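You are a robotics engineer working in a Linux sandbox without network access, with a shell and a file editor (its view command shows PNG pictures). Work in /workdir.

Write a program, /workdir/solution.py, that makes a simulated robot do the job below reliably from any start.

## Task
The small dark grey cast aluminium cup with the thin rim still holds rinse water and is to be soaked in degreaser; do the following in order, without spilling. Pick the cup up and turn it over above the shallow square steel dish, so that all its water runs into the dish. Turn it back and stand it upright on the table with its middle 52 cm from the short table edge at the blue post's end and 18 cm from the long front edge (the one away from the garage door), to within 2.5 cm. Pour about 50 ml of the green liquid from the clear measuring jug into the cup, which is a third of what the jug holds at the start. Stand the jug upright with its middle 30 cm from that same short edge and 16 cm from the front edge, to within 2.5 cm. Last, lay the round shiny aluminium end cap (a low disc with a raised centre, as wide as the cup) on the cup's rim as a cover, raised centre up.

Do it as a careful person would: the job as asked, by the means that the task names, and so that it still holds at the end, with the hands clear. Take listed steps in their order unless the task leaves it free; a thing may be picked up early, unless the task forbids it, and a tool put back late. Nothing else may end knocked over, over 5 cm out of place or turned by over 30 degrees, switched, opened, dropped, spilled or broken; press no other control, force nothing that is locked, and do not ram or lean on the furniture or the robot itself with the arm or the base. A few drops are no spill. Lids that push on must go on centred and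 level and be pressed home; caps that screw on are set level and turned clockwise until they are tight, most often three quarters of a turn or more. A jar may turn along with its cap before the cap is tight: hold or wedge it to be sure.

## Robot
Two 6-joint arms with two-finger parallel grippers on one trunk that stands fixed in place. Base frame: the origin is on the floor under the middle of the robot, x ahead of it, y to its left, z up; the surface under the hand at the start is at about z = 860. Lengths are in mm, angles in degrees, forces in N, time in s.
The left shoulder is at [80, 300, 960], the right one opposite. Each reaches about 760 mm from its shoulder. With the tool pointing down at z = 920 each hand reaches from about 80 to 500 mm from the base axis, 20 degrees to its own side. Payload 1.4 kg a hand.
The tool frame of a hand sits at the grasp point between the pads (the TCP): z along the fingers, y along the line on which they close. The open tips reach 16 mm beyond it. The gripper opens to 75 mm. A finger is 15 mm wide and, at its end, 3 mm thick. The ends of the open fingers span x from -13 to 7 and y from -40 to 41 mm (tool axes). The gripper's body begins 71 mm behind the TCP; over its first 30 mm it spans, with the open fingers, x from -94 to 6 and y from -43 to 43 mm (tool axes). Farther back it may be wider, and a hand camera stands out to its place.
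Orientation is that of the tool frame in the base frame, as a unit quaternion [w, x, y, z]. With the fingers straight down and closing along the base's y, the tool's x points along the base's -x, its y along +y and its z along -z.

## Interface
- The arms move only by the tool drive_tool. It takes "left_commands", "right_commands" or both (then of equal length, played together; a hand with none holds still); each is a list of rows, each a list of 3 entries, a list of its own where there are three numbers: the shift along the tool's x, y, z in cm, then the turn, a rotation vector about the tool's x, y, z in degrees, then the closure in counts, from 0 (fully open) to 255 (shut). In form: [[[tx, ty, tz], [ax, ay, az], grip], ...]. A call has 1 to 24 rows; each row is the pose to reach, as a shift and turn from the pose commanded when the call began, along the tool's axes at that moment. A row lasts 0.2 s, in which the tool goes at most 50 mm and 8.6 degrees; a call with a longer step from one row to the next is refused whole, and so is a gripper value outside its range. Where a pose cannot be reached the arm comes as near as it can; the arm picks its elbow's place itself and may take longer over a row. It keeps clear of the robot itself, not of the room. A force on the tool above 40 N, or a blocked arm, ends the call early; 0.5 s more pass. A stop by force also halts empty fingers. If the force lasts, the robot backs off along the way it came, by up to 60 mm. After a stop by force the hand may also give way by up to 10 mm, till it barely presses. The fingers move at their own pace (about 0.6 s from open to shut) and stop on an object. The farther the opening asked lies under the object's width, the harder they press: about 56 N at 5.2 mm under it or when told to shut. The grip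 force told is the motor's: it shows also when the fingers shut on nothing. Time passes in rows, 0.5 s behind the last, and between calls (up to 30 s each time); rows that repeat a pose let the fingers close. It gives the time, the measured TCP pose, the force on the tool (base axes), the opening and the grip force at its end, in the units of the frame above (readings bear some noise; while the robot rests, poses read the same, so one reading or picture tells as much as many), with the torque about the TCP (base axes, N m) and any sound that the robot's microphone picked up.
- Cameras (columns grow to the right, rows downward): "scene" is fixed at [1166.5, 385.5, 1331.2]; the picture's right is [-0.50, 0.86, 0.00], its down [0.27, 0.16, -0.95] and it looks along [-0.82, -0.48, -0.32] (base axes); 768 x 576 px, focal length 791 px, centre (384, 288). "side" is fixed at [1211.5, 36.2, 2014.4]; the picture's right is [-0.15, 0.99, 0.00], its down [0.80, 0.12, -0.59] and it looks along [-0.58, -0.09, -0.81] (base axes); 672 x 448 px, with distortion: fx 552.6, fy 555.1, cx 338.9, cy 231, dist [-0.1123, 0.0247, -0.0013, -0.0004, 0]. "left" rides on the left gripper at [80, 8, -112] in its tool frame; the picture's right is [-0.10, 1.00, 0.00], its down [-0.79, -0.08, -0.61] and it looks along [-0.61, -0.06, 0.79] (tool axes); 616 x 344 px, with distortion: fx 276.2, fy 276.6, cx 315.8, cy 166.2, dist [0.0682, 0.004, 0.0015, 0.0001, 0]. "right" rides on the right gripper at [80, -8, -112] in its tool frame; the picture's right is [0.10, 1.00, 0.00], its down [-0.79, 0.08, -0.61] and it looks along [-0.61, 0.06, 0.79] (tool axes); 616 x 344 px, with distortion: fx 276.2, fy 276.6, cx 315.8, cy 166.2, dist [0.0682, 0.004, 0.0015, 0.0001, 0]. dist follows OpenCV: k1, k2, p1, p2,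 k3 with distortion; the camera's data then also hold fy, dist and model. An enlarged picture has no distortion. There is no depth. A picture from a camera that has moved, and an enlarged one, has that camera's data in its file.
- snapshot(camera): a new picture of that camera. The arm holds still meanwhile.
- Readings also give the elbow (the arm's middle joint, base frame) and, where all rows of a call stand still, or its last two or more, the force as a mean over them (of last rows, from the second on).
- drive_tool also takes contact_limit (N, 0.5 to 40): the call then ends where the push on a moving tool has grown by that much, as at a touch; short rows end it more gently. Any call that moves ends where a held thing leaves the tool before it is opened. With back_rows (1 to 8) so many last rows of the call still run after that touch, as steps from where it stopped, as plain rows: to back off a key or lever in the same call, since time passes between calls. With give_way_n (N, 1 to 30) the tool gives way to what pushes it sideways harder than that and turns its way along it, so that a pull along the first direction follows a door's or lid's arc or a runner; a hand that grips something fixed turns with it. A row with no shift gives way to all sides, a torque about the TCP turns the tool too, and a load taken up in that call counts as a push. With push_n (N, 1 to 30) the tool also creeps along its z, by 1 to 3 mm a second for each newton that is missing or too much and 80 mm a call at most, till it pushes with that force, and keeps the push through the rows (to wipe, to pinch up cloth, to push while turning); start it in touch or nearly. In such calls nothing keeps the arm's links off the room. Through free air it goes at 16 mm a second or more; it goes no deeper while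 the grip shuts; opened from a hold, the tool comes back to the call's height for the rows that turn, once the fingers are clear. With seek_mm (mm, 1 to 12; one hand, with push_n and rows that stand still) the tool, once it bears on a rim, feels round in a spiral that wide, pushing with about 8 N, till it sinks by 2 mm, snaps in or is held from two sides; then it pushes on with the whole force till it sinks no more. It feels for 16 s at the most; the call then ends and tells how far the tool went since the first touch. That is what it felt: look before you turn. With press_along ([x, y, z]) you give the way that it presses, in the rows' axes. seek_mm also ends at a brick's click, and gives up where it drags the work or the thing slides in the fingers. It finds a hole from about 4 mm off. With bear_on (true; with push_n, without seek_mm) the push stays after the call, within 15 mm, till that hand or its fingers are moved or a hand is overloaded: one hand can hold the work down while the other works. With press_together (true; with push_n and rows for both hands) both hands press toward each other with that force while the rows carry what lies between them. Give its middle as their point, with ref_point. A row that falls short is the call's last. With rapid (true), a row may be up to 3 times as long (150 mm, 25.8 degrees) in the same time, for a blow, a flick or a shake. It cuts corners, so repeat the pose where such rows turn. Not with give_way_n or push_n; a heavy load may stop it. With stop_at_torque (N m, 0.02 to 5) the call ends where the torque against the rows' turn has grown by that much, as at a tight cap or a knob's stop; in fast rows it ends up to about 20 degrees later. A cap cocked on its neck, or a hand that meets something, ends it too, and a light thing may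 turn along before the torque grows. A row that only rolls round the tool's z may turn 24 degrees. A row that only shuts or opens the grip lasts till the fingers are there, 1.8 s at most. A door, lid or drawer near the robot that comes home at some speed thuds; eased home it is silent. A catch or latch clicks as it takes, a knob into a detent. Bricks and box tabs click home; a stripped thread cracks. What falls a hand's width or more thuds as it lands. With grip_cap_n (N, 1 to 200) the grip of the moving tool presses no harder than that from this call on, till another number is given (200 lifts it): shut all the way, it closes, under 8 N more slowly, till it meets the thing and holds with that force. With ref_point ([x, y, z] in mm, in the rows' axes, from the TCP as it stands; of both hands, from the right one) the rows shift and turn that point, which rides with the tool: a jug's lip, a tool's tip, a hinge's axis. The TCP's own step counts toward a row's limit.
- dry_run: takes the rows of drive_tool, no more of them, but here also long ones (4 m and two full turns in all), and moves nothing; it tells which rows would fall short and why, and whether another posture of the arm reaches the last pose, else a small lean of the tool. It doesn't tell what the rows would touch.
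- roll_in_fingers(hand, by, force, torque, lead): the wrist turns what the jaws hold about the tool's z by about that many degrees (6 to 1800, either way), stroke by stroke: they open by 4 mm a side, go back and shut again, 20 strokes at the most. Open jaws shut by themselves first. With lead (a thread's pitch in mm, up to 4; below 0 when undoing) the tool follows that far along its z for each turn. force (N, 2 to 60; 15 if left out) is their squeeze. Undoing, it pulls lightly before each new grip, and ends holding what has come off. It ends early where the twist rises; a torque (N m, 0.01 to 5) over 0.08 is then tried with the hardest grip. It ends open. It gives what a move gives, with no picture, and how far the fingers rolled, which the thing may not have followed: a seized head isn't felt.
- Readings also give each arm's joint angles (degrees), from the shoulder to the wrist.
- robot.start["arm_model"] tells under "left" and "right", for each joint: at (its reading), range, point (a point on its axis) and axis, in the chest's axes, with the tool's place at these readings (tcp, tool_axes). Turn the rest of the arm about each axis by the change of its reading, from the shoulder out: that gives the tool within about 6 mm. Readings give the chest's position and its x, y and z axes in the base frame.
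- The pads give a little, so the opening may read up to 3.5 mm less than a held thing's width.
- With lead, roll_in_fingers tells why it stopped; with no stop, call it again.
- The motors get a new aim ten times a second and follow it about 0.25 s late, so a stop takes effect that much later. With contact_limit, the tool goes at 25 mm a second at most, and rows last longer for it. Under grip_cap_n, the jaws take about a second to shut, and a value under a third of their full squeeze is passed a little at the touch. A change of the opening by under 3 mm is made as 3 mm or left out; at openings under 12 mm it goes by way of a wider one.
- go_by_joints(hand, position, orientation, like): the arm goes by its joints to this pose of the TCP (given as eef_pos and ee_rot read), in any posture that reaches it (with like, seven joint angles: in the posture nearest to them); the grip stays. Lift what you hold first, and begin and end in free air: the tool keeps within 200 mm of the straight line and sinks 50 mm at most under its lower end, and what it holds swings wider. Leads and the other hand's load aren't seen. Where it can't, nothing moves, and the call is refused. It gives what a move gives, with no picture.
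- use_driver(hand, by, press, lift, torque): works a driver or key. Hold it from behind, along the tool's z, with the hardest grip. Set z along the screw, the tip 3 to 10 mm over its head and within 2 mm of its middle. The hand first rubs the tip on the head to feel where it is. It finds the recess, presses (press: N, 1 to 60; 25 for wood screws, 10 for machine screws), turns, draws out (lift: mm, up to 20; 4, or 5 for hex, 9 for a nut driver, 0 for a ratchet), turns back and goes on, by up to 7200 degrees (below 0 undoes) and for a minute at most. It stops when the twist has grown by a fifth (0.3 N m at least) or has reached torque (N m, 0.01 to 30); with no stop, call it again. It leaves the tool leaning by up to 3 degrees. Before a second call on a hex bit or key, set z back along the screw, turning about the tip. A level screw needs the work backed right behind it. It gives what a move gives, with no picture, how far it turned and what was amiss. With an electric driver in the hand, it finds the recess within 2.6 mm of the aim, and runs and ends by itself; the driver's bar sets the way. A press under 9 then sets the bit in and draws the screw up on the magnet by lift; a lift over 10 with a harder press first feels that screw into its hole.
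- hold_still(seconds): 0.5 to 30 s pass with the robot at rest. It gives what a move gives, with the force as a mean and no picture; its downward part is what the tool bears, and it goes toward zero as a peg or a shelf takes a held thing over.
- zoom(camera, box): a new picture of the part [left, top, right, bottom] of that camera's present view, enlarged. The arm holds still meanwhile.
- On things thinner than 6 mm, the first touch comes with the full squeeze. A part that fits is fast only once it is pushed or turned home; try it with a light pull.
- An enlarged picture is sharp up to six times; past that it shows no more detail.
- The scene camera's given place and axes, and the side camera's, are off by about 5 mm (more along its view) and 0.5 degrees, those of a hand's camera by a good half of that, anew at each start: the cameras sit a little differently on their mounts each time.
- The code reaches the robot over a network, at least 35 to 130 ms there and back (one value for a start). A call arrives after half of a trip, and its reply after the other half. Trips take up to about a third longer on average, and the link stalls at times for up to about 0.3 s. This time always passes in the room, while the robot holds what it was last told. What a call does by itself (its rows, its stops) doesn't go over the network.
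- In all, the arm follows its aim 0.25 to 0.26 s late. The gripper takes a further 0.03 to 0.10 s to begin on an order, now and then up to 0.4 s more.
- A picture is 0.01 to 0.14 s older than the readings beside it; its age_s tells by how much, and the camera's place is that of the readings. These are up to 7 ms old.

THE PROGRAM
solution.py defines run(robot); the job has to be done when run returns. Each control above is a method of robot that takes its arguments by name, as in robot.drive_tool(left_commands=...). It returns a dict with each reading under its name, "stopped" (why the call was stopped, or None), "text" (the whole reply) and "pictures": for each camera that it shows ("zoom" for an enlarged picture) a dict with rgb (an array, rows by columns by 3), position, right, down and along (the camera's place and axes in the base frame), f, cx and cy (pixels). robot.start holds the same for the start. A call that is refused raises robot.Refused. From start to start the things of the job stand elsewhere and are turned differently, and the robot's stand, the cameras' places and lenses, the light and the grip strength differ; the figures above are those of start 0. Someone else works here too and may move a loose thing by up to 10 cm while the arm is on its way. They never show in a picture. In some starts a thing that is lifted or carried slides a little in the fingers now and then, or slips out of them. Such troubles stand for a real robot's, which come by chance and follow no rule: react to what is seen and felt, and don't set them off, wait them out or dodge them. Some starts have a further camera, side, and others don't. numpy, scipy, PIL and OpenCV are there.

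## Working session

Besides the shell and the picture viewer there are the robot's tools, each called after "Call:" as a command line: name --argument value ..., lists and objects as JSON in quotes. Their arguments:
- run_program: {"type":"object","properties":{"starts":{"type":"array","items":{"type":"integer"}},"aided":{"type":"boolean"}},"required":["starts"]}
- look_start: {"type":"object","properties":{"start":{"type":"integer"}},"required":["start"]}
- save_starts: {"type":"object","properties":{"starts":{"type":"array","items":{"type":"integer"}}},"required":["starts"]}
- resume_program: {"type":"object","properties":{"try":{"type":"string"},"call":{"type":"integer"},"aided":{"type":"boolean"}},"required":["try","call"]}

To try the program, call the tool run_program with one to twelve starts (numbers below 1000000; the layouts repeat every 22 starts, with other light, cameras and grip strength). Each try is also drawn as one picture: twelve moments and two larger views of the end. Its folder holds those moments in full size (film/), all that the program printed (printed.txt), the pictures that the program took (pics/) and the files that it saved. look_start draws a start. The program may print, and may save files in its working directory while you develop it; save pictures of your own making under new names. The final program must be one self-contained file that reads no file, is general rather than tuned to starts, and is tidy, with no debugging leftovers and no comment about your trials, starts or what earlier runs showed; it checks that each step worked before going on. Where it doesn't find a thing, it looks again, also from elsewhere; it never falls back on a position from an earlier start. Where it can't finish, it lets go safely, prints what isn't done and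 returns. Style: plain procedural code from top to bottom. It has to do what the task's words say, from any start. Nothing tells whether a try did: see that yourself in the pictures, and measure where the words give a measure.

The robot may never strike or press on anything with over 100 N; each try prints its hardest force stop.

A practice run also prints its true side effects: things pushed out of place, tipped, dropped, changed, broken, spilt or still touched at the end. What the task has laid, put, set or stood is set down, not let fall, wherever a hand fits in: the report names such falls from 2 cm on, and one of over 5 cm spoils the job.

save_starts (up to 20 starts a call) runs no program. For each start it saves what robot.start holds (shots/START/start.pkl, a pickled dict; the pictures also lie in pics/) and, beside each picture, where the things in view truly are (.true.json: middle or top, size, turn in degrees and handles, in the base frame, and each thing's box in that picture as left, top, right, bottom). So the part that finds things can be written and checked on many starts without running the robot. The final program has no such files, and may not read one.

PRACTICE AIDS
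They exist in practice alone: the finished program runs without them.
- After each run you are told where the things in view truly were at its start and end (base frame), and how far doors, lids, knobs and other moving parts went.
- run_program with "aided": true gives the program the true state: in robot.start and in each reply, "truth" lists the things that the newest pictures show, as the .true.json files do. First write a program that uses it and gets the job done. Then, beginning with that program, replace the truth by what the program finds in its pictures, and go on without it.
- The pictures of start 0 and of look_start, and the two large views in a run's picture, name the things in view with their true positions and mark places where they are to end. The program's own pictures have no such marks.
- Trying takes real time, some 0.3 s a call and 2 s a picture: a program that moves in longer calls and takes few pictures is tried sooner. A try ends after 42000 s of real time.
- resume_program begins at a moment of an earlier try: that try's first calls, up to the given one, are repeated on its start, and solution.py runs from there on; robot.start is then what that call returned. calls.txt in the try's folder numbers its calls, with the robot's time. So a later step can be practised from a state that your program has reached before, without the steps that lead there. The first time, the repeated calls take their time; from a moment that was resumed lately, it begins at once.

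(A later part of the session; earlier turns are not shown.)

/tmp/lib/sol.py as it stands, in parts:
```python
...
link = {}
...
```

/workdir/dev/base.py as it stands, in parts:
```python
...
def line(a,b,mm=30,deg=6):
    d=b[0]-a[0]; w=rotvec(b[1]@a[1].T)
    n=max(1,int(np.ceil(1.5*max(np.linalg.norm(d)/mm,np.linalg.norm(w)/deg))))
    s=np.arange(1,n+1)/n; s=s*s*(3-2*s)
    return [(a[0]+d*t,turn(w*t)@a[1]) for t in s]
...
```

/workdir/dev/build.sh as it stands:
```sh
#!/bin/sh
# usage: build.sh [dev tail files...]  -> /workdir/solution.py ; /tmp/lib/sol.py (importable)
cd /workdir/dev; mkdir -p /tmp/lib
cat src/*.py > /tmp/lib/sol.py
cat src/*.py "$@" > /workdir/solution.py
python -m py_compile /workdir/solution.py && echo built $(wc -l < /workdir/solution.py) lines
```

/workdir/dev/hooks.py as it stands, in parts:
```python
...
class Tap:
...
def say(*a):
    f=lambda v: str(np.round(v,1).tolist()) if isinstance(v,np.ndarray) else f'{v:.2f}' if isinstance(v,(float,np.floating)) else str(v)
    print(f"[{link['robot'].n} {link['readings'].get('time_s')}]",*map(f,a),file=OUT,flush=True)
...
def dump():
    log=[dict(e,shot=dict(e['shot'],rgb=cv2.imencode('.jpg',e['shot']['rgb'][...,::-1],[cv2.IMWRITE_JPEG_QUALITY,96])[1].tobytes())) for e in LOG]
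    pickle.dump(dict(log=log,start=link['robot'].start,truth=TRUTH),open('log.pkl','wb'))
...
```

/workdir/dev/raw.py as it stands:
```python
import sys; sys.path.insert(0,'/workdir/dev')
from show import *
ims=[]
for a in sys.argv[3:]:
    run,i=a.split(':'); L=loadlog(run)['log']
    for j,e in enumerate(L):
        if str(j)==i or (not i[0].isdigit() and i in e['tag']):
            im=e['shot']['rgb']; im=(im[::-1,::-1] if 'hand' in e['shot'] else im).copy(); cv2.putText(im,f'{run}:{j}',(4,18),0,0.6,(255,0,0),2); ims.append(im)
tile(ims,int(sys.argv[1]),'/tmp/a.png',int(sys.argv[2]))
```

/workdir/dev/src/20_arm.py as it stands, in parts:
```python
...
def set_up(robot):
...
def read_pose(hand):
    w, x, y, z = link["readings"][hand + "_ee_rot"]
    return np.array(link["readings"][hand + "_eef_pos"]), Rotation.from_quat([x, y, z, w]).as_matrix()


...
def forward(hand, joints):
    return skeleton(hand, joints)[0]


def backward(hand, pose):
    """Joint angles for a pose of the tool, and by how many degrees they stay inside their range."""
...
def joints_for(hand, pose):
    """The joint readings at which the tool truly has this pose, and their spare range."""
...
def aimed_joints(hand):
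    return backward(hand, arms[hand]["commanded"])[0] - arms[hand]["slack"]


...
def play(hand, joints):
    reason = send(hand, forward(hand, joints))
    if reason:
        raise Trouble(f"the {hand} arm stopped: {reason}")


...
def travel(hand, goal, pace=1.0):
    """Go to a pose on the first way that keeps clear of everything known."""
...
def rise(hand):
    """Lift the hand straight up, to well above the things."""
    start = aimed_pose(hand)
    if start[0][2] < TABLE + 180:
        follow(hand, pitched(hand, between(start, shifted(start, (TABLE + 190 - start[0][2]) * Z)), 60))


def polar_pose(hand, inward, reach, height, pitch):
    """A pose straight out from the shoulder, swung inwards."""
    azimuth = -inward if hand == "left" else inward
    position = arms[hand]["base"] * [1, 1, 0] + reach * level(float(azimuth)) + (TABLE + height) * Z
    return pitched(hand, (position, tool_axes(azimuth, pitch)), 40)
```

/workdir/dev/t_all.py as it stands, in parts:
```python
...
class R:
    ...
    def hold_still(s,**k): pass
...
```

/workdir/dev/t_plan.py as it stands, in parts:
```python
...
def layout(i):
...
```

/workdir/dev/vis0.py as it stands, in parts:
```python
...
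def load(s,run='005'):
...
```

```bash
cd /workdir/runs; for s in 14 2; do echo == $s; grep -v "fit" 025_start$s/dev.txt | cut -c1-200 | sed 's/, /,/g; s/ slack.*//'; done; cd ../dev; python raw.py 7 220 025_start14:grip 025_start2:grip
```

```text
== 14
[8 10.7] right [0.1,-0.1,-0.1,-2.2,0.3,-3.3,-1.8,-0.4,-2.6,-9.4,1.1,0.6]
[15 26.1]    settle right [-1.3,0.0,7.8] [1.6,0.8,3.7] [0.2,0.4,-0.6] lag [-0.0,0.1,-0.3,0.4,0.0,-0.1]
[21 31.8]    settle right [-0.3,-0.1,-6.8] [-1.4,-0.7,-4.2] [0.4,0.4,0.4] lag [-0.0,-0.6,1.4,-0.8,0.1,-0.2]
[26 36.5] GRIP 54 6 corner [1.8,1.3,7.1] open 43.70
[32 38.1] up open 43.70 tilt 1 est 0.39 centre in tool [8.4,0.9,14.5] handle  z 875.00 yaw -90.00
[41 53.2]    settle right [0.9,1.2,-3.9] [0.8,0.7,-4.2] [-1.6,0.4,-4.6] [0.5,-0.4,5.8] [-2.1,-0.8,-6.2] lag [0.0,-0.1,-0.7,-0.0,-0.2,0.2]
[49 60.4]    settle right [0.2,-0.4,6.5] [-0.8,0.1,-2.7] [1.2,0.6,6.1] [0.1,0.2,-1.7] [0.0,-0.0,-1.5] lag [-0.0,0.1,-0.6,0.5,0.1,-0.0]
[50 61.8] GRIP 54 9 corner [3.0,0.7,6.5] open 43.70
[56 63.4] up open 43.70 tilt 1 est 0.80 centre in tool [8.2,0.5,14.4] handle  z 881.00 yaw -90.00
[65 78.6]    settle right [0.1,-1.4,-0.6] [0.4,-0.6,2.1] [-0.3,0.2,1.9] [-0.5,-0.9,-0.8] [0.3,-0.5,0.8] lag [0.1,-0.1,0.4,-0.3,-0.0,-0.1]
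[69 81.7]    settle right [-0.1,0.4,1.1] lag [-0.1,-0.4,1.1,-0.8,0.1,-0.1]
[70 83.5] GRIP 54 11 corner [6.5,1.8,14.8] open 0.00
[76 85.3] up open 0.00 tilt 0 est 0.15 centre in tool [29.4,-20.2,14.3] handle  z 868.00 yaw -109.00
[85 100.6]    settle right [3.2,1.1,-3.9] [-0.6,0.4,-4.2] [-2.9,-1.0,-0.1] [0.9,0.6,5.8] [-0.3,-0.7,-3.4] lag [0.0,-0.7,0.8,-0.6,0.1,-0.1]
[93 107.4]    settle right [2.3,-0.9,-1.2] [1.9,-0.2,-1.3] [-1.0,0.1,-1.8] [-2.5,-1.6,2.1] [-1.3,-0.4,6.4] lag [0.0,0.6,0.2,-0.9,-0.2,-0.0]
[94 109.0] GRIP 54 12.50 corner [2.4,0.8,19.5] open 0.00
[100 110.6] up open 0.00 tilt 0 est 0.52 centre in tool [29.1,-17.1,7.9] handle  z 868.00 yaw -110.00
[109 126.2]    settle right [-2.7,-0.0,3.6] [1.2,1.9,2.6] [3.6,0.8,-3.7] [0.3,-0.3,-3.1] [-2.7,-2.2,-0.5] lag [0.0,-0.2,1.0,-1.8,0.2,0.0]
[114 131.4] GRIP 75 -2 corner [3.6,2.5,7.6] open 0.00
[120 133.1] up open 0.00 tilt 0 est 1.09 centre in tool [28.4,-1.4,-6.1] handle  z 868.00 yaw -112.00
[127 146.9]    settle right [-4.2,0.1,-0.5] [-2.0,0.6,-6.0] [-0.5,0.1,-0.9] lag [-0.0,0.4,-1.0,0.6,0.0,-0.0]
[132 150.6]    settle right [0.1,0.6,3.2] [0.1,-1.0,-0.3] lag [0.1,0.2,-0.5,0.3,-0.1,0.0]
[133 152.2] GRIP 75 2 corner [4.2,-0.8,6.7] open 0.00
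[139 153.9] up open 0.00 tilt 0 est 0.39 centre in tool [33.2,-1.0,-8.2] handle  z 868.00 yaw -115.00
[145 166.3]    settle right [2.1,-1.3,9.2] [0.3,-0.7,0.3] lag [0.1,0.2,-0.4,0.3,-0.0,0.0]
[153 172.8]    settle right [-0.6,-1.2,-2.4] [1.3,0.3,3.2] [0.9,0.1,1.1] [0.4,0.2,-4.4] [0.5,0.2,-3.9] lag [-0.0,-0.2,-0.4,0.7,0.1,0.0]
[154 174.3] GRIP 75 4 corner [2.8,0.7,2.0] open 0.00
[160 176.0] up open 0.00 tilt 0 est 0.46 centre in tool [33.0,-3.6,-10.1] handle  z 868.00 yaw -114.00
== 2
[8 10.7] right [0.1,-0.1,-0.1,-1.0,-1.9,-1.2,-3.3,1.1,3.5,-4.5,5.7,0.5]
[16 23.0]    settle right [-1.4,0.8,5.9] [-1.1,0.8,-1.1] [-1.0,-0.4,-1.7] [0.6,-0.7,0.2] lag [0.1,0.0,-0.1,0.2,-0.2,0.2]
[24 30.5]    settle right [-2.0,1.0,-1.0] [0.9,-0.3,0.8] [1.5,-1.0,1.3] [2.2,-0.8,1.6] [-0.1,0.9,-2.1] lag [-0.1,-0.1,-0.5,0.7,0.1,-0.0]
[29 35.4] GRIP 54 6 corner [3.7,0.8,8.8] open 43.50
[35 37.1] up open 43.50 tilt 2 est 2.13 centre in tool [11.4,-0.5,14.0] handle  z 869.00 yaw -121.00
[43 51.2]    settle right [-1.3,-0.2,-8.9] [-1.6,-0.4,-7.1] [-0.2,-1.5,-4.3] [-0.1,0.3,-0.5] lag [0.0,-0.1,0.1,-0.1,-0.1,-0.1]
[51 58.4]    settle right [1.9,1.1,7.2] [0.9,-0.2,3.5] [0.5,0.4,2.9] [0.5,0.4,2.7] [-0.2,-0.3,2.1] lag [-0.0,0.3,-0.1,0.0,0.2,-0.0]
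[52 59.8] GRIP 54 9 corner [1.4,0.2,11.0] open 43.50
[58 61.4] up open 43.50 tilt 2 est 1.97 centre in tool [11.6,-0.5,16.7] handle  z 870.00 yaw -121.00
[65 74.6]    settle right [-1.4,-0.5,-4.6] [-1.6,-0.8,-4.2] [0.7,-0.6,-0.2] lag [0.0,-0.3,0.6,-0.5,0.1,-0.0]
[70 78.7]    settle right [1.8,1.1,3.5] [0.3,0.5,-0.7] lag [-0.1,-0.0,-0.2,0.4,0.1,0.0]
[71 80.1] GRIP 54 11 corner [2.3,0.9,10.3] open 43.50
[77 81.8] up open 43.50 tilt 2 est 2.12 centre in tool [11.5,-1.3,15.1] handle  z 871.00 yaw -121.00
[85 95.6]    settle right [-1.0,-0.3,-4.2] [-0.7,-0.4,-3.7] [-0.9,0.9,-1.3] [0.3,-0.3,-0.0] lag [0.0,-0.1,0.2,-0.2,0.0,-0.0]
[91 100.7]    settle right [1.8,0.1,5.5] [1.1,1.0,3.0] [-0.7,0.2,0.3] lag [0.0,0.2,-0.4,0.3,-0.3,0.0]
[92 102.1] GRIP 54 12.50 corner [0.1,-0.2,12.5] open 43.50
[98 103.7] up open 43.50 tilt 2 est 1.75 centre in tool [13.5,-1.2,16.6] handle  z 874.00 yaw -121.00
[106 117.9]    settle right [0.6,0.3,6.8] [1.1,0.1,6.0] [-0.2,-0.1,1.4] [-0.2,-0.6,0.4] lag [0.1,0.2,-0.3,0.2,-0.1,0.1]
[111 122.4] GRIP 75 -2 corner [2.0,0.9,-0.3] open 61.00
[117 124.1] up open 61.00 tilt 2 est 2.33 centre in tool [7.6,-1.5,5.4] handle  z 869.00 yaw -121.00
[126 139.4]    settle right [-0.8,0.1,-3.6] [0.5,0.3,-3.1] [0.5,0.2,-2.9] [-1.9,-0.6,-6.6] [-0.9,-0.6,-3.1] lag [0.0,-0.1,-0.6,0.5,0.1,0.0]
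[130 142.2]    settle right [-0.5,-0.1,-0.7] lag [-0.0,-0.1,0.1,-0.3,0.1,-0.0]
[131 143.6] GRIP 75 2 corner [0.6,0.2,0.3] open 61.30
[137 145.2] up open 61.30 tilt 2 est 1.62 centre in tool [6.2,-0.8,6.4] handle  z 875.00 yaw -121.00
[146 160.4]    settle right [0.2,0.6,7.7] [0.6,-0.2,6.5] [0.1,-0.2,1.4] [-0.8,-0.3,-2.5] [-1.1,-0.4,-2.5] lag [-0.0,-0.0,-0.5,0.4,0.1,0.0]
[150 163.1]    settle right [0.6,0.1,0.1] lag [-0.1,-0.1,0.3,-0.2,0.2,-0.1]
[151 164.5] GRIP 75 4 corner [2.4,0.8,4.0] open 60.20
[157 166.2] up open 60.20 tilt 1 est 2.32 centre in tool [10.9,-1.1,7.1] handle  z 870.00 yaw -121.00
```

View /tmp/a.png

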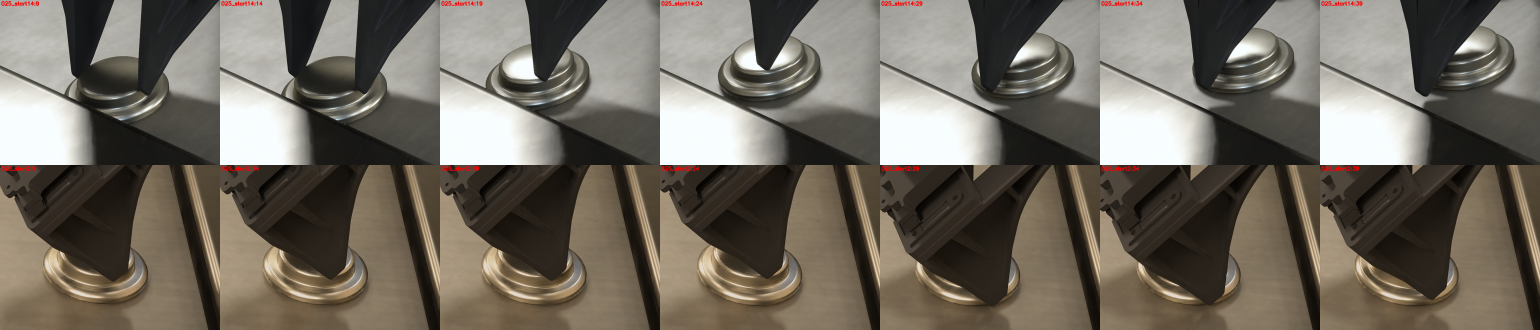

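```bash
cd /workdir/dev; cat > v/fr1.py <<'EOF'
def run(robot):
    set_up(Tap(robot)); h='right'; D=[]
    rise(h); travel(h,polar_pose(h,10,660,200,52)); j0=aimed_joints(h)
    def go(rows,tag):
        play(h,j0+np.array(rows)); D.append((tag,np.array(rows),backward(h,read_pose(h))[0]-j0,np.array(link['readings']['right_joint angles'])))
    sc=np.array([.7,.7,1.2,1.4,1.2,1.2])
    for a in np.r_[0:1.6:.1,1.6:-1.6:-.1,-1.6:1.6:.1]: go([a*sc],'ramp')
    for k in range(3): go([1.5*sc]*4,'hold')
    rnd=np.random.default_rng(1)
    for k in range(24): go([rnd.uniform(-1.6,1.6,6)*sc],'step')
    pickle.dump(D,open('fr.pkl','wb'))
EOF
./build.sh hooks.py v/fr1.py
```

```text
built 1718 lines
```

Call:
run_program --starts '[14,2]' --aided true

```text
start 14: the program ran to its end; ended at 94 s after 109 calls; force stops 0; side effects: none; picture: runs/026_start14/film.png
truly, at the start (base frame, mm): cast filter bowl middle [527.0, 61.0, 888.0], turned 14.0 degrees; square weighing dish middle [505.0, -149.0, 866.0], turned -121.0 degrees; table front strip top [575.0, -220.0, 860.0], turned -90.0 degrees; measuring jug middle [561.0, 255.0, 932.0], turned -90.0 degrees; round bearing end cap middle [690.0, -50.0, 868.0], turned -90.0 degrees; set-screw shaft collar middle [750.0, -430.0, 867.0], turned -90.0 degrees; steel spur gear middle [775.0, -355.0, 874.0], turned -90.0 degrees; tin with rust-guard oil middle [765.0, -545.0, 882.0], turned -90.0 degrees
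truly, at the end (base frame, mm): cast filter bowl middle [527.0, 61.0, 888.0], turned 14.0 degrees; square weighing dish middle [505.0, -149.0, 866.0], turned -121.0 degrees; table front strip top [575.0, -220.0, 860.0], turned -90.0 degrees; measuring jug middle [561.0, 255.0, 932.0], turned -90.0 degrees; round bearing end cap middle [690.0, -50.0, 868.0], turned -90.0 degrees; steel spur gear middle [775.0, -355.0, 874.0], turned -90.0 degrees; scrubbing brush middle [865.0, -365.0, 877.0], turned -8.0 degrees; set-screw shaft collar middle [750.0, -430.0, 867.0], turned -90.0 degrees; stainless tank lid middle [1000.0, -82.0, 891.0], turned -90.0 degrees; push-type grease gun middle [872.0, -455.0, 879.0], turned 2.0 degrees; nylon drain block middle [1015.0, -365.0, 890.0], turned -90.0 degrees; brass terminal plate middle [1019.0, 30.0, 894.0], turned -90.0 degrees; tin with rust-guard oil middle [765.0, -545.0, 882.0], turned -90.0 degrees; grease gun nozzle middle [979.0, -452.0, 879.0], slid to -0.0 (shut 0.0, open 14.0); flanged bronze bush middle [1062.0, 16.0, 896.0], turned -82.0 degrees; clevis pin middle [1087.0, -11.0, 891.0], turned -104.0 degrees
truly, parts that move: grease gun nozzle slides from 0 (shut) to 14 (open) mm: -0 at the start, -0 to -0 on the way, -0 at the end

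start 2: the program ran to its end; ended at 92 s after 109 calls; force stops 0; side effects: none; picture: runs/026_start2/film.png
truly, at the start (base frame, mm): cast filter bowl middle [459.0, 46.0, 888.0], turned -15.0 degrees; square weighing dish middle [452.0, -201.0, 866.0], turned 3.0 degrees; table front strip top [525.0, -270.0, 860.0], turned -90.0 degrees; measuring jug middle [628.0, 225.0, 932.0], turned -90.0 degrees; round bearing end cap middle [611.0, -160.0, 868.0], turned -121.0 degrees; dark v-belt sheave middle [804.0, 302.0, 872.0], turned -90.0 degrees; split coupling cover middle [810.0, 426.0, 892.0], turned -90.0 degrees; steel spur gear middle [725.0, -405.0, 874.0], turned -90.0 degrees; set-screw shaft collar middle [700.0, -480.0, 867.0], turned -90.0 degrees; bearing inner ring middle [821.0, 163.0, 892.0], turned to 0.0 degrees (shut 0.0, open 360.0); black pillow block bearing middle [823.0, 163.0, 893.0], turned -90.0 degrees
truly, at the end (base frame, mm): cast filter bowl middle [459.0, 46.0, 888.0], turned -15.0 degrees; square weighing dish middle [452.0, -201.0, 866.0], turned 3.0 degrees; table front strip top [525.0, -270.0, 860.0], turned -90.0 degrees; measuring jug middle [628.0, 225.0, 932.0], turned -90.0 degrees; round bearing end cap middle [611.0, -160.0, 868.0], turned -121.0 degrees; steel spur gear middle [725.0, -405.0, 874.0], turned -90.0 degrees; stainless tank lid middle [950.0, -132.0, 891.0], turned -90.0 degrees; scrubbing brush middle [815.0, -415.0, 877.0], turned -8.0 degrees; brass terminal plate middle [969.0, -20.0, 894.0], turned -90.0 degrees; set-screw shaft collar middle [700.0, -480.0, 867.0], turned -90.0 degrees; flanged bronze bush middle [1012.0, -34.0, 896.0], turned -82.0 degrees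; clevis pin middle [1037.0, -61.0, 891.0], turned -104.0 degrees; push-type grease gun middle [822.0, -505.0, 879.0], turned 2.0 degrees; nylon drain block middle [965.0, -415.0, 890.0], turned -90.0 degrees; bearing inner ring middle [821.0, 163.0, 892.0], turned to 0.0 degrees (shut 0.0, open 360.0); dark v-belt sheave middle [804.0, 302.0, 872.0], turned -90.0 degrees
truly, parts that move: bearing inner ring turns from 0 (shut) to 360 (open) degrees: 0 at the start, 0 to 0 on the way, 0 at the end
```

```bash
cd /workdir/dev; cat > /tmp/q.py <<'EOF'
import pickle,numpy as np,cv2,sys
rows=[]
for s in (14,2):
    D=pickle.load(open(f'/workdir/runs/026_start{s}/fr.pkl','rb')); ims=[]
    for j in range(6):
        im=np.full((440,440,3),255,np.uint8); sc=200/(1.6*[.7,.7,1.2,1.4,1.2,1.2][j]); P=lambda c,q:(int(220+sc*c),int(220-sc*q))
        for g in np.arange(-3,3.1,.5): cv2.line(im,P(g,-9),P(g,9),(225,225,225)); cv2.line(im,P(-9,g),P(9,g),(225,225,225))
        cv2.line(im,P(-9,-9),P(9,9),(150,150,150)); last=None
        for tag,r,q,_ in D:
            p=P(r[-1][j],q[j])
            if tag=='ramp' and last: cv2.line(im,last,p,(200,0,0))
            cv2.circle(im,p,2 if tag=='ramp' else 3,{'ramp':(200,0,0),'hold':(0,0,0),'step':(0,0,255) if last and p[1]<last[1]-2 else (0,160,0) if last and p[1]>last[1]+2 else (120,120,120)}[tag],-1); last=p
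        cv2.putText(im,f'{s} j{j}',(5,18),0,.6,(0,0,0)); ims.append(im)
    rows+= [np.hstack(ims[:3]),np.hstack(ims[3:])]
cv2.imwrite('/tmp/a.png',cv2.resize(np.hstack([np.vstack(rows[:2]),np.vstack(rows[2:])]),None,fx=.72,fy=.72,interpolation=cv2.INTER_AREA))
EOF
python /tmp/q.py
```

```text
(no output)
```

View /tmp/a.png

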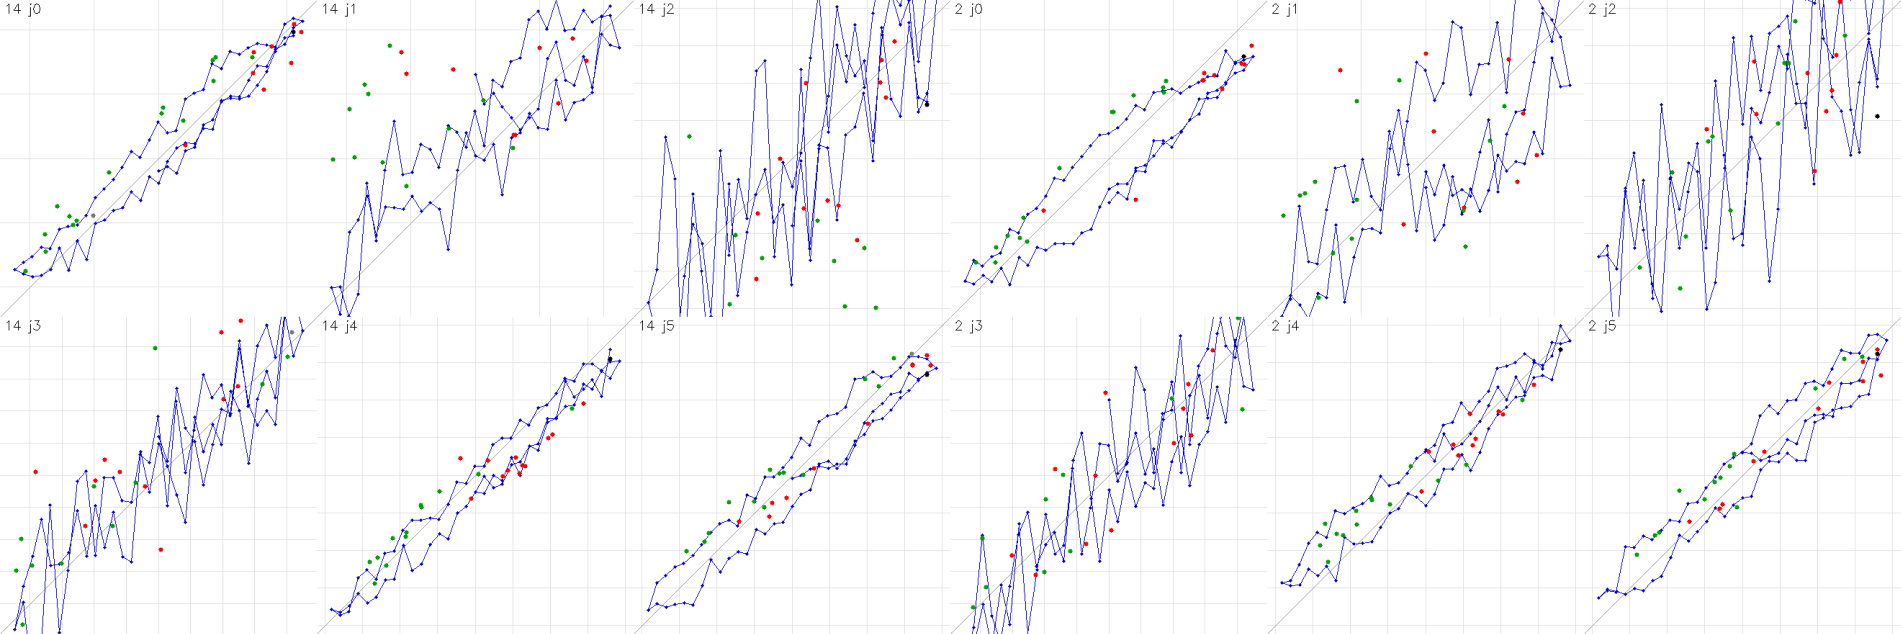

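```bash
cd /workdir/dev; cat > /tmp/q.py <<'EOF'
import sys; sys.path.insert(0,'/workdir/dev')
from t_plan import *
np.set_printoptions(precision=2,suppress=True,linewidth=200)
for s in (14,2):
    layout(s); D=pickle.load(open(f'/workdir/runs/026_start{s}/fr.pkl','rb')); h='right'; j0=joints_for(h,polar_pose(h,10,660,200,52))[0]; p0=forward(h,j0)[0]; print(j0)
    E=[]
    for k,(tag,r,q,J) in enumerate(D):
        J=J[[0,1,3,4,5,6]]-[0,0,0,0,90,0]
        E.append(np.r_[forward(h,j0+q)[0]-forward(h,J)[0],j0+q-J])
        if (k<50 and k%2==0 and s==2) or (s==14 and k<40): print(tag,r[-1][1:4],(J-j0)[1:4],q[1:4],'cmd',forward(h,j0+r[-1])[0]-p0,'read',forward(h,j0+q)[0]-p0,'fk',forward(h,J)[0]-p0)
    print(np.mean(E,0),np.std(E,0))
EOF
python /tmp/q.py
```

```text
[10.   52.54 30.85 33.61  0.   -0.  ]
ramp [0. 0. 0.] [ 0.16  0.15 -0.01] [ 0.65 -0.89  0.6 ] cmd [0. 0. 0.] read [ 0.83 -1.71 -2.6 ] fk [ 0.25 -0.53 -2.91]
ramp [0.07 0.12 0.14] [ 0.16  0.55 -0.11] [ 0.42 -0.04  0.22] cmd [-0.58  1.16 -2.16] read [ 0.43 -1.41 -5.2 ] fk [ 0.07 -0.57 -5.57]
ramp [0.14 0.24 0.28] [ 0.26 -0.85  1.09] [ 0.51 -1.36  1.35] cmd [-1.18  2.32 -4.31] read [-0.97 -1.51  0.  ] fk [-1.32 -1.03 -0.24]
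ramp [0.21 0.36 0.42] [0.36 0.25 0.79] [0.4  0.13 0.73] cmd [-1.79  3.48 -6.45] read [-1.47  0.29 -7.9 ] fk [-1.72 -0.22 -8.57]
ramp [0.28 0.48 0.56] [0.26 0.95 0.49] [0.32 0.83 0.52] cmd [-2.41  4.63 -8.59] read [ -2.07   1.39 -11.5 ] fk [ -2.07   0.59 -11.68]
ramp [0.35 0.6  0.7 ] [ 0.26  1.95 -0.01] [ 0.22  2.02 -0.16] cmd [ -3.04   5.78 -10.73] read [ -2.17   2.79 -17.1 ] fk [ -2.22   1.73 -17.5 ]
ramp [0.42 0.72 0.84] [0.26 1.55 0.49] [0.32 1.37 0.48] cmd [ -3.68   6.93 -12.86] read [ -3.17   4.19 -15.4 ] fk [ -3.03   1.57 -16.16]
ramp [0.49 0.84 0.98] [0.36 1.15 1.09] [0.38 1.1  1.02] cmd [ -4.33   8.07 -14.99] read [ -4.47   5.59 -15.9 ] fk [ -4.28   3.03 -16.26]
ramp [0.56 0.96 1.12] [0.36 2.05 0.49] [0.78 1.3  0.96] cmd [ -5.     9.21 -17.12] read [ -4.37   7.49 -21.5 ] fk [ -3.95   3.61 -20.99]
ramp [0.63 1.08 1.26] [0.56 0.95 1.49] [0.91 0.24 1.97] cmd [ -5.68  10.35 -19.23] read [ -5.57   7.49 -18.4 ] fk [ -4.93   3.58 -18.29]
ramp [0.7 1.2 1.4] [0.56 1.65 1.19] [0.61 1.65 1.1 ] cmd [ -6.37  11.48 -21.35] read [ -5.87   9.49 -22.7 ] fk [ -5.11   3.83 -22.5 ]
ramp [0.77 1.32 1.54] [0.66 2.15 0.89] [0.57 2.25 0.77] cmd [ -7.07  12.61 -23.46] read [ -6.17  10.89 -25.7 ] fk [ -5.15   5.44 -26.35]
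ramp [0.84 1.44 1.68] [0.66 2.35 0.89] [0.79 2.04 1.01] cmd [ -7.78  13.74 -25.56] read [ -6.37  11.59 -27.3 ] fk [ -5.29   4.52 -27.83]
ramp [0.91 1.56 1.82] [0.56 2.65 0.89] [0.55 2.79 0.79] cmd [ -8.5   14.87 -27.66] read [ -7.47  12.99 -29.5 ] fk [ -6.09   5.69 -28.94]
ramp [0.98 1.68 1.96] [0.66 1.95 2.19] [0.96 1.29 2.58] cmd [ -9.24  15.99 -29.75] read [ -9.97  13.59 -28.7 ] fk [ -8.66   5.77 -29.  ]
ramp [1.05 1.8  2.1 ] [0.56 2.95 1.49] [0.88 2.36 1.85] cmd [ -9.99  17.1  -31.84] read [ -9.87  14.89 -33.3 ] fk [ -8.55   6.95 -33.05]
ramp [1.12 1.92 2.24] [0.76 2.45 2.19] [0.86 2.22 2.24] cmd [-10.74  18.22 -33.92] read [-11.07  15.99 -33.3 ] fk [ -9.71   7.75 -33.77]
ramp [1.05 1.8  2.1 ] [0.86 1.25 2.69] [1.11 0.76 2.93] cmd [ -9.99  17.1  -31.84] read [-10.57  16.39 -27.5 ] fk [ -9.25   8.21 -27.65]
ramp [0.98 1.68 1.96] [0.96 1.25 2.69] [1.1  0.81 2.89] cmd [ -9.24  15.99 -29.75] read [-10.37  15.59 -27.7 ] fk [ -8.9    7.04 -28.75]
ramp [0.91 1.56 1.82] [0.86 2.15 1.69] [1.06 1.81 1.83] cmd [ -8.5   14.87 -27.66] read [ -8.57  14.09 -31.2 ] fk [ -7.29   5.9  -31.1 ]
ramp [0.84 1.44 1.68] [0.86 1.15 1.99] [1.15 0.56 2.33] cmd [ -7.78  13.74 -25.56] read [ -8.07  14.29 -24.6 ] fk [ -6.72   6.3  -24.69]
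ramp [0.77 1.32 1.54] [0.86 1.05 1.89] [1.01 0.79 2.01] cmd [ -7.07  12.61 -23.46] read [ -7.57  13.79 -23.7 ] fk [ -6.33   6.52 -23.63]
ramp [0.7 1.2 1.4] [0.76 2.15 0.89] [0.99 1.75 1.07] cmd [ -6.37  11.48 -21.35] read [ -6.27  13.69 -27.6 ] fk [ -5.01   5.31 -27.45]
ramp [0.63 1.08 1.26] [0.66 1.15 1.39] [ 1.24 -0.03  2.09] cmd [ -5.68  10.35 -19.23] read [ -6.07  12.59 -20.5 ] fk [ -5.26   6.15 -20.55]
ramp [0.56 0.96 1.12] [0.86 1.25 0.69] [1.01 0.87 0.93] cmd [ -5.     9.21 -17.12] read [ -4.37  12.69 -20.8 ] fk [ -3.21   6.46 -21.24]
ramp [0.49 0.84 0.98] [0.86 1.05 1.09] [1.14 0.42 1.41] cmd [ -4.33   8.07 -14.99] read [ -4.57  10.99 -20.5 ] fk [ -3.86   5.46 -21.06]
ramp [0.42 0.72 0.84] [0.76 0.85 0.89] [1.08 0.32 1.21] cmd [ -3.68   6.93 -12.86] read [ -3.87  10.59 -18.4 ] fk [ -3.25   5.86 -17.81]
ramp [0.35 0.6  0.7 ] [ 0.76 -0.85  1.69] [ 0.78 -0.82  1.56] cmd [ -3.04   5.78 -10.73] read [-3.47  8.39 -7.8 ] fk [-2.91  3.58 -7.8 ]
ramp [0.28 0.48 0.56] [0.56 0.55 0.39] [0.75 0.14 0.7 ] cmd [-2.41  4.63 -8.59] read [ -2.17   7.59 -11.8 ] fk [ -1.57   4.72 -11.7 ]
ramp [0.21 0.36 0.42] [ 0.36  0.55 -0.21] [0.56 0.18 0.04] cmd [-1.79  3.48 -6.45] read [-0.67  7.29 -7.7 ] fk [-0.05  3.45 -7.47]
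ramp [0.14 0.24 0.28] [ 0.26 -0.55  0.69] [ 0.6  -1.2   1.15] cmd [-1.18  2.32 -4.31] read [-1.37  3.79 -1.6 ] fk [-0.94  1.01 -1.13]
ramp [0.07 0.12 0.14] [ 0.06  1.15 -0.41] [ 0.1   1.18 -0.47] cmd [-0.58  1.16 -2.16] read [-0.47  2.99 -8.4 ] fk [-0.46  1.98 -7.95]
ramp [-0. -0. -0.] [ 0.06 -1.05  0.59] [ 0.37 -1.69  0.91] cmd [0. 0. 0.] read [-0.67  3.69  5.5 ] fk [-0.92  3.21  5.18]
ramp [-0.07 -0.12 -0.14] [ 0.06 -0.65  0.39] [ 0.09 -0.62  0.2 ] cmd [ 0.57 -1.17  2.16] read [0.03 1.39 3.  ] fk [-0.48  1.46  2.86]
ramp [-0.14 -0.24 -0.28] [ 0.06 -0.55  0.19] [ 0.21 -0.85  0.32] cmd [ 1.13 -2.33  4.32] read [ 0.43 -0.11  3.  ] fk [0.15 0.32 2.79]
ramp [-0.21 -0.36 -0.42] [-0.04  0.55 -0.81] [ 0.25 -0.15 -0.42] cmd [ 1.68 -3.51  6.49] read [ 1.73 -0.21 -0.3 ] fk [ 1.28  1.11 -0.97]
ramp [-0.28 -0.48 -0.56] [-0.14 -0.35 -0.41] [-0.07 -0.48 -0.4 ] cmd [ 2.21 -4.68  8.67] read [ 1.83 -2.51  5.8 ] fk [1.09 0.55 5.57]
ramp [-0.35 -0.6  -0.7 ] [-0.14 -0.45 -0.31] [ 0.07 -0.99 -0.04] cmd [ 2.74 -5.86 10.84] read [ 1.83 -3.51  6.8 ] fk [ 1.18 -0.89  5.98]
ramp [-0.42 -0.72 -0.84] [-0.04 -1.55 -0.11] [ 0.11 -1.83 -0.04] cmd [ 3.25 -7.04 13.02] read [ 2.83 -4.61 12.7 ] fk [ 2.05 -1.93 12.47]
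ramp [-0.49 -0.84 -0.98] [-0.14 -0.25 -1.31] [-0.11 -0.34 -1.25] cmd [ 3.75 -8.22 15.21] read [ 4.23 -5.11  8.1 ] fk [ 3.66 -1.58  7.92]
[ 0.15  0.23  0.08  0.01  0.2  -0.39  0.19  0.03  0.01] [1.01 5.56 0.41 0.03 0.13 0.28 0.19 1.96 0.05]
[10.   52.44 31.05 33.51  0.   -0.  ]
ramp [0. 0. 0.] [-0.24 -1.15  1.09] [-0.23 -1.16  1.17] cmd [0. 0. 0.] read [-1.77 -3.11  7.2 ] fk [-1.16 -5.5   7.59]
ramp [0.14 0.24 0.28] [-0.44  0.35  0.29] [-0.52  0.47  0.2 ] cmd [-1.18  2.32 -4.31] read [-1.57 -2.21  1.6 ] fk [-1.06 -4.99  1.28]
ramp [0.28 0.48 0.56] [-0.24  1.05  0.29] [-0.44  1.49  0.01] cmd [-2.41  4.63 -8.6 ] read [-2.57  0.39 -6.4 ] fk [-1.94 -2.44 -6.2 ]
ramp [0.42 0.72 0.84] [-0.34  2.55 -0.41] [-0.41  2.75 -0.47] cmd [ -3.68   6.93 -12.87] read [ -3.37   3.19 -14.5 ] fk [ -2.42  -0.7  -13.99]
ramp [0.56 0.96 1.12] [0.06 1.95 0.59] [0.02 2.07 0.59] cmd [ -5.01   9.21 -17.12] read [ -5.17   5.59 -17.7 ] fk [ -3.73  -0.93 -17.24]
ramp [0.7 1.2 1.4] [-0.04  3.05  0.49] [-0.03  3.06  0.48] cmd [ -6.37  11.48 -21.35] read [ -6.67   7.29 -24.1 ] fk [ -5.43   0.49 -23.98]
ramp [0.84 1.44 1.68] [0.46 1.65 1.69] [0.21 2.14 1.37] cmd [ -7.79  13.74 -25.57] read [ -8.07  10.09 -22.7 ] fk [ -6.22   1.23 -22.99]
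ramp [0.98 1.68 1.96] [0.76 1.75 1.99] [0.78 1.67 2.1 ] cmd [ -9.25  15.98 -29.76] read [ -9.07  11.99 -27.9 ] fk [ -7.21   3.3  -28.  ]
ramp [1.12 1.92 2.24] [0.66 2.65 1.39] [0.57 2.76 1.33] cmd [-10.75  18.21 -33.93] read [ -9.27  14.19 -31.2 ] fk [ -7.1    3.83 -31.62]
ramp [0.98 1.68 1.96] [1.26 1.15 2.09] [1.08 1.59 1.83] cmd [ -9.25  15.98 -29.76] read [ -8.17  13.79 -29.8 ] fk [ -5.93   3.19 -29.43]
ramp [0.84 1.44 1.68] [1.36 0.05 2.79] [1.35 0.05 2.79] cmd [ -7.79  13.74 -25.57] read [ -7.87  11.79 -24.5 ] fk [ -6.07   2.51 -24.67]
ramp [0.7 1.2 1.4] [1.36 0.75 1.69] [1.28 0.82 1.7 ] cmd [ -6.37  11.48 -21.35] read [ -5.87  11.39 -25.9 ] fk [ -4.07   3.25 -26.32]
ramp [0.56 0.96 1.12] [ 0.96 -0.05  1.89] [ 1.06 -0.34  2.17] cmd [ -5.01   9.21 -17.12] read [ -5.67  10.09 -16.4 ] fk [ -3.85   1.96 -16.61]
ramp [0.42 0.72 0.84] [0.86 0.45 1.09] [0.73 0.74 0.95] cmd [ -3.68   6.93 -12.87] read [ -3.97   9.09 -16.8 ] fk [ -2.54   2.56 -16.6 ]
ramp [0.28 0.48 0.56] [ 1.06 -0.65  1.29] [ 1.02 -0.68  1.33] cmd [-2.41  4.63 -8.6 ] read [ -2.47   7.49 -10.7 ] fk [ -1.37   2.5  -11.3 ]
ramp [0.14 0.24 0.28] [ 0.66 -0.25  0.29] [ 0.59 -0.01  0.18] cmd [-1.18  2.32 -4.31] read [-0.57  6.09 -7.1 ] fk [ 0.28  2.14 -6.49]
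ramp [-0. -0. -0.] [ 0.76 -1.05  0.39] [ 0.68 -1.    0.46] cmd [ 0. -0.  0.] read [ 0.43  3.49 -1.7 ] fk [ 1.06  2.19 -1.95]
ramp [-0.14 -0.24 -0.28] [ 0.36  0.05 -0.61] [ 0.29  0.04 -0.51] cmd [ 1.13 -2.33  4.33] read [ 1.53  1.59 -1.8 ] fk [ 1.96  1.32 -2.36]
ramp [-0.28 -0.48 -0.56] [ 0.36 -1.55  0.29] [ 0.21 -1.2   0.1 ] cmd [ 2.22 -4.68  8.67] read [ 1.53 -1.11  6.3 ] fk [ 1.61 -0.73  6.62]
ramp [-0.42 -0.72 -0.84] [ 0.06 -1.05 -0.51] [-0.3  -0.44 -0.89] cmd [ 3.25 -7.04 13.03] read [ 2.63 -2.51  9.7 ] fk [ 2.71 -1.28  8.97]
ramp [-0.56 -0.96 -1.12] [-0.04 -0.85 -1.01] [-0.34 -0.27 -1.41] cmd [ 4.24 -9.41 17.4 ] read [ 4.23 -5.61 10.7 ] fk [ 3.89 -2.99 10.31]
ramp [-0.7 -1.2 -1.4] [ 0.06 -1.85 -0.91] [-0.07 -1.68 -0.92] cmd [  5.18 -11.79  21.79] read [ 5.13 -8.01 16.7 ] fk [ 5.07 -5.3  16.42]
ramp [-0.84 -1.44 -1.68] [-0.84  0.15 -2.71] [-0.82  0.07 -2.59] cmd [  6.07 -14.18  26.2 ] read [  6.63 -10.51  17.6 ] fk [ 6.04 -5.59 17.65]
ramp [-0.98 -1.68 -1.96] [-0.44 -2.75 -1.11] [-0.37 -2.96 -0.94] cmd [  6.9  -16.58  30.62] read [  6.23 -13.51  29.9 ] fk [ 5.21 -6.11 29.6 ]
ramp [-1.12 -1.92 -2.24] [-0.94 -1.85 -2.51] [-1.23 -1.31 -2.91] cmd [  7.69 -18.99  35.05] read [  8.13 -15.31  34.  ] fk [ 7.06 -7.73 33.39]
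[-0.52  1.65  0.07  0.01 -0.08  0.12 -0.04  0.54  0.01] [0.96 5.34 0.39 0.03 0.14 0.3  0.2  1.87 0.05]
```

```bash
cd /workdir/dev; cat > v/fr2.py <<'EOF'
def run(robot):
    set_up(Tap(robot)); h='right'; R=link['robot']
    def J(): return np.array(link['readings']['right_joint angles'])[[1,3,4]]
    rise(h)
    for reach in (640,500):
        travel(h,polar_pose(h,10,reach,200,52)); j0=aimed_joints(h); say('reach',reach,j0)
        def series(tag,cmds,f):
            o=[]; last=cmds[0]*0
            for c in cmds: f(last,c); last=c; o.append(J()-(j0+c)[1:4])
            say(tag); [say('    ',v) for v in np.array(o).T]
        one=lambda a,c: play(h,j0+c[None])
        A=np.r_[1:7,5:-1:-1]
        for j,st in ((0,.2),(1,.2),(2,.3),(3,.5)): series(f'joint {j}',A[:,None]*st*np.eye(6)[j],one)
        e=A[:,None]*.3*np.eye(6)[2]
        series('elbow, 4 still rows',e,lambda a,c: play(h,j0+np.array([c]*5)))
        series('elbow, slow',e,lambda a,c: play(h,j0+np.linspace(a,c,7)[1:]))
        o=[]
        for c in e[:6]:
            one(0,c); a=J()[1]; link['readings']=R.hold_still(seconds=1); b=J()[1]; one(0,c); o.append([a,b,J()[1]])
        say('move, hold, same row',np.array(o))
EOF
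./build.sh hooks.py v/fr2.py
```

```text
built 1727 lines
```

Call:
run_program --starts '[14]' --aided true

```text
start 14: the program ran to its end; ended at 200 s after 183 calls; force stops 0; side effects: none; picture: runs/027_start14/film.png
truly, at the start (base frame, mm): cast filter bowl middle [527.0, 61.0, 888.0], turned 14.0 degrees; square weighing dish middle [505.0, -149.0, 866.0], turned -121.0 degrees; table front strip top [575.0, -220.0, 860.0], turned -90.0 degrees; measuring jug middle [561.0, 255.0, 932.0], turned -90.0 degrees; round bearing end cap middle [690.0, -50.0, 868.0], turned -90.0 degrees; set-screw shaft collar middle [750.0, -430.0, 867.0], turned -90.0 degrees; steel spur gear middle [775.0, -355.0, 874.0], turned -90.0 degrees; tin with rust-guard oil middle [765.0, -545.0, 882.0], turned -90.0 degrees
truly, at the end (base frame, mm): cast filter bowl middle [527.0, 61.0, 888.0], turned 14.0 degrees; square weighing dish middle [505.0, -149.0, 866.0], turned -121.0 degrees; table front strip top [575.0, -220.0, 860.0], turned -90.0 degrees; measuring jug middle [561.0, 255.0, 932.0], turned -90.0 degrees; round bearing end cap middle [690.0, -50.0, 868.0], turned -90.0 degrees; steel spur gear middle [775.0, -355.0, 874.0], turned -90.0 degrees; set-screw shaft collar middle [750.0, -430.0, 867.0], turned -90.0 degrees; scrubbing brush middle [865.0, -365.0, 877.0], turned -8.0 degrees; tin with rust-guard oil middle [765.0, -545.0, 882.0], turned -90.0 degrees; push-type grease gun middle [872.0, -455.0, 879.0], turned 2.0 degrees
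truly, parts that move: grease gun nozzle slides from 0 (shut) to 14 (open) mm: -0 at the start, -0 to -0 on the way, -0 at the end
```

```bash
cat /workdir/runs/027_start14/dev.txt
```

```text
[2 5.4] reach 640 [10.0, 51.2, 29.8, 40.5, 0.0, -0.0]
[14 14.7] joint 0
[14 14.7]      [0.3, 0.3, 0.2, 0.2, 0.0, 0.0, 0.0, 0.0, 0.0, 0.1, 0.1, 0.1]
[14 14.7]      [-1.8, -0.8, 0.6, 0.7, 1.8, 1.8, 1.8, 1.8, 1.5, -0.6, -0.2, 0.6]
[14 14.7]      [1.3, 0.9, -0.3, -0.3, -0.8, -0.8, -0.8, -0.8, -0.7, 0.4, 0.3, -0.0]
[26 24.0] joint 1
[26 24.0]      [-0.1, -0.4, -0.6, -0.6, -0.8, -1.0, -0.8, -0.5, 0.6, 0.7, 0.3, 0.4]
[26 24.0]      [1.5, 2.5, 1.2, 0.8, 0.8, 1.9, 1.1, 0.1, -1.1, -0.2, 1.1, -1.0]
[26 24.0]      [-0.7, -1.2, -0.2, -0.0, -0.1, -0.9, -0.4, -0.0, 0.4, 0.3, -0.5, 0.6]
[38 33.2] joint 2
[38 33.2]      [0.3, 0.3, 0.3, 0.3, 0.1, -0.1, -0.1, 0.2, 0.2, 0.1, 0.1, 0.1]
[38 33.2]      [1.2, -0.1, 0.5, 1.1, 0.9, -0.0, 0.2, 0.1, -0.4, -0.0, -1.3, 0.2]
[38 33.2]      [-0.7, 0.4, -0.4, -0.6, -0.6, 0.2, 0.1, -0.0, 0.2, -0.3, 0.8, -0.4]
[50 43.0] joint 3
[50 43.0]      [-0.2, -0.2, -0.3, -0.3, 0.1, 0.1, 0.2, 0.2, 0.2, 0.1, -0.2, 0.1]
[50 43.0]      [1.6, 0.1, 0.7, 0.4, -0.7, -0.5, -0.5, -0.6, -0.4, 0.4, 1.0, 0.8]
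[50 43.0]      [-0.9, -0.1, -0.5, -0.1, 0.6, 0.1, 0.6, 0.8, 0.4, -0.3, -0.4, -0.6]
[62 61.8] elbow, 4 still rows
[62 61.8]      [0.2, 0.1, 0.3, 0.3, 0.2, 0.2, 0.2, 0.1, 0.0, 0.1, 0.1, 0.3]
[62 61.8]      [-0.5, 1.1, -1.2, 0.8, 0.3, -0.5, 0.4, 0.9, 0.4, -1.0, -0.7, -0.2]
[62 61.8]      [0.3, -0.5, 0.9, -0.4, -0.0, 0.6, -0.1, -0.6, -0.1, 0.8, 0.6, 0.1]
[74 83.2] elbow, slow
[74 83.2]      [0.3, 0.1, 0.0, -0.1, -0.1, -0.2, -0.1, 0.1, 0.0, 0.0, 0.0, 0.0]
[74 83.2]      [0.7, 1.3, 0.4, 0.4, 1.4, 1.7, 0.6, 0.1, -0.1, 0.8, -0.0, -0.5]
[74 83.2]      [-0.4, -0.7, -0.3, -0.1, -0.7, -1.0, -0.3, -0.3, 0.2, -0.6, -0.0, 0.5]
[92 101.7] move, hold, same row [[30.7, 30.7, 30.7], [30.9, 30.9, 30.9], [30.1, 30.1, 30.1], [32.3, 32.3, 32.3], [30.3, 30.3, 30.3], [32.4, 32.4, 32.4]]
[93 103.7] reach 500 [10.0, 14.7, 82.8, 30.5, 0.0, -0.0]
[105 112.9] joint 0
[105 112.9]      [0.7, 0.7, 0.7, 0.7, 0.7, 0.7, 0.7, 0.6, 0.7, 0.7, 0.7, 0.7]
[105 112.9]      [-0.2, -0.2, -0.2, -0.2, -0.2, -0.2, -0.2, -0.2, -0.2, -0.2, -0.2, -0.2]
[105 112.9]      [0.1, 0.1, 0.1, 0.1, 0.1, 0.1, 0.1, 0.1, 0.1, 0.1, 0.1, 0.1]
[117 122.3] joint 1
[117 122.3]      [0.4, 0.3, 0.1, -0.1, -0.3, -0.2, -0.0, 0.2, 0.4, 0.6, 0.8, 1.0]
[117 122.3]      [-0.0, 0.1, 0.1, -0.0, -0.0, -0.3, -0.3, -0.3, -0.2, -0.2, -0.2, -0.2]
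[117 122.3]      [0.0, 0.3, 0.2, 0.2, 0.2, 0.4, 0.4, 0.4, 0.0, 0.0, 0.2, 0.3]
[129 131.7] joint 2
[129 131.7]      [0.7, 0.6, 0.6, 0.6, 0.5, 0.5, 0.5, 0.6, 0.5, 0.6, 0.5, 0.5]
[129 131.7]      [-0.4, -0.4, -0.4, -0.5, -0.4, -0.4, -0.1, 0.1, 0.5, -0.0, 0.2, 0.4]
[129 131.7]      [0.2, 0.3, 0.2, 0.2, 0.1, 0.1, 0.1, 0.1, 0.1, 0.2, 0.0, 0.0]
[141 141.2] joint 3
[141 141.2]      [0.5, 0.5, 0.5, 0.5, 0.5, 0.5, 0.6, 0.6, 0.5, 0.5, 0.6, 0.6]
[141 141.2]      [0.4, 0.3, 0.3, 0.2, 0.2, 0.1, -0.0, -0.0, -0.1, -0.1, -0.1, -0.1]
[141 141.2]      [-0.5, -0.4, -0.4, -0.4, -0.6, -0.2, 0.3, 0.5, 0.9, 0.6, 0.3, 0.5]
[153 160.1] elbow, 4 still rows
[153 160.1]      [0.5, 0.5, 0.5, 0.5, 0.5, 0.5, 0.5, 0.5, 0.5, 0.5, 0.5, 0.5]
[153 160.1]      [-0.3, -0.5, -0.6, -0.3, -0.4, -0.0, 0.2, -0.1, -0.0, 0.3, 0.3, 0.5]
[153 160.1]      [0.3, 0.3, 0.3, 0.1, 0.0, -0.1, -0.1, 0.1, 0.2, -0.1, -0.1, -0.1]
[165 181.4] elbow, slow
[165 181.4]      [0.5, 0.5, 0.5, 0.5, 0.5, 0.5, 0.5, 0.5, 0.5, 0.5, 0.5, 0.5]
[165 181.4]      [0.2, -0.1, -0.3, -0.0, -0.2, 0.1, 0.3, 0.4, 0.3, 0.4, 0.2, 0.5]
[165 181.4]      [-0.1, -0.1, 0.3, -0.1, 0.1, -0.2, -0.1, -0.1, 0.1, 0.0, 0.1, -0.1]
[183 199.9] move, hold, same row [[83.3, 83.3, 83.3], [83.3, 83.3, 83.3], [83.4, 83.4, 83.4], [83.6, 83.6, 83.6], [84.1, 84.1, 84.1], [84.5, 84.5, 84.5]]
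```

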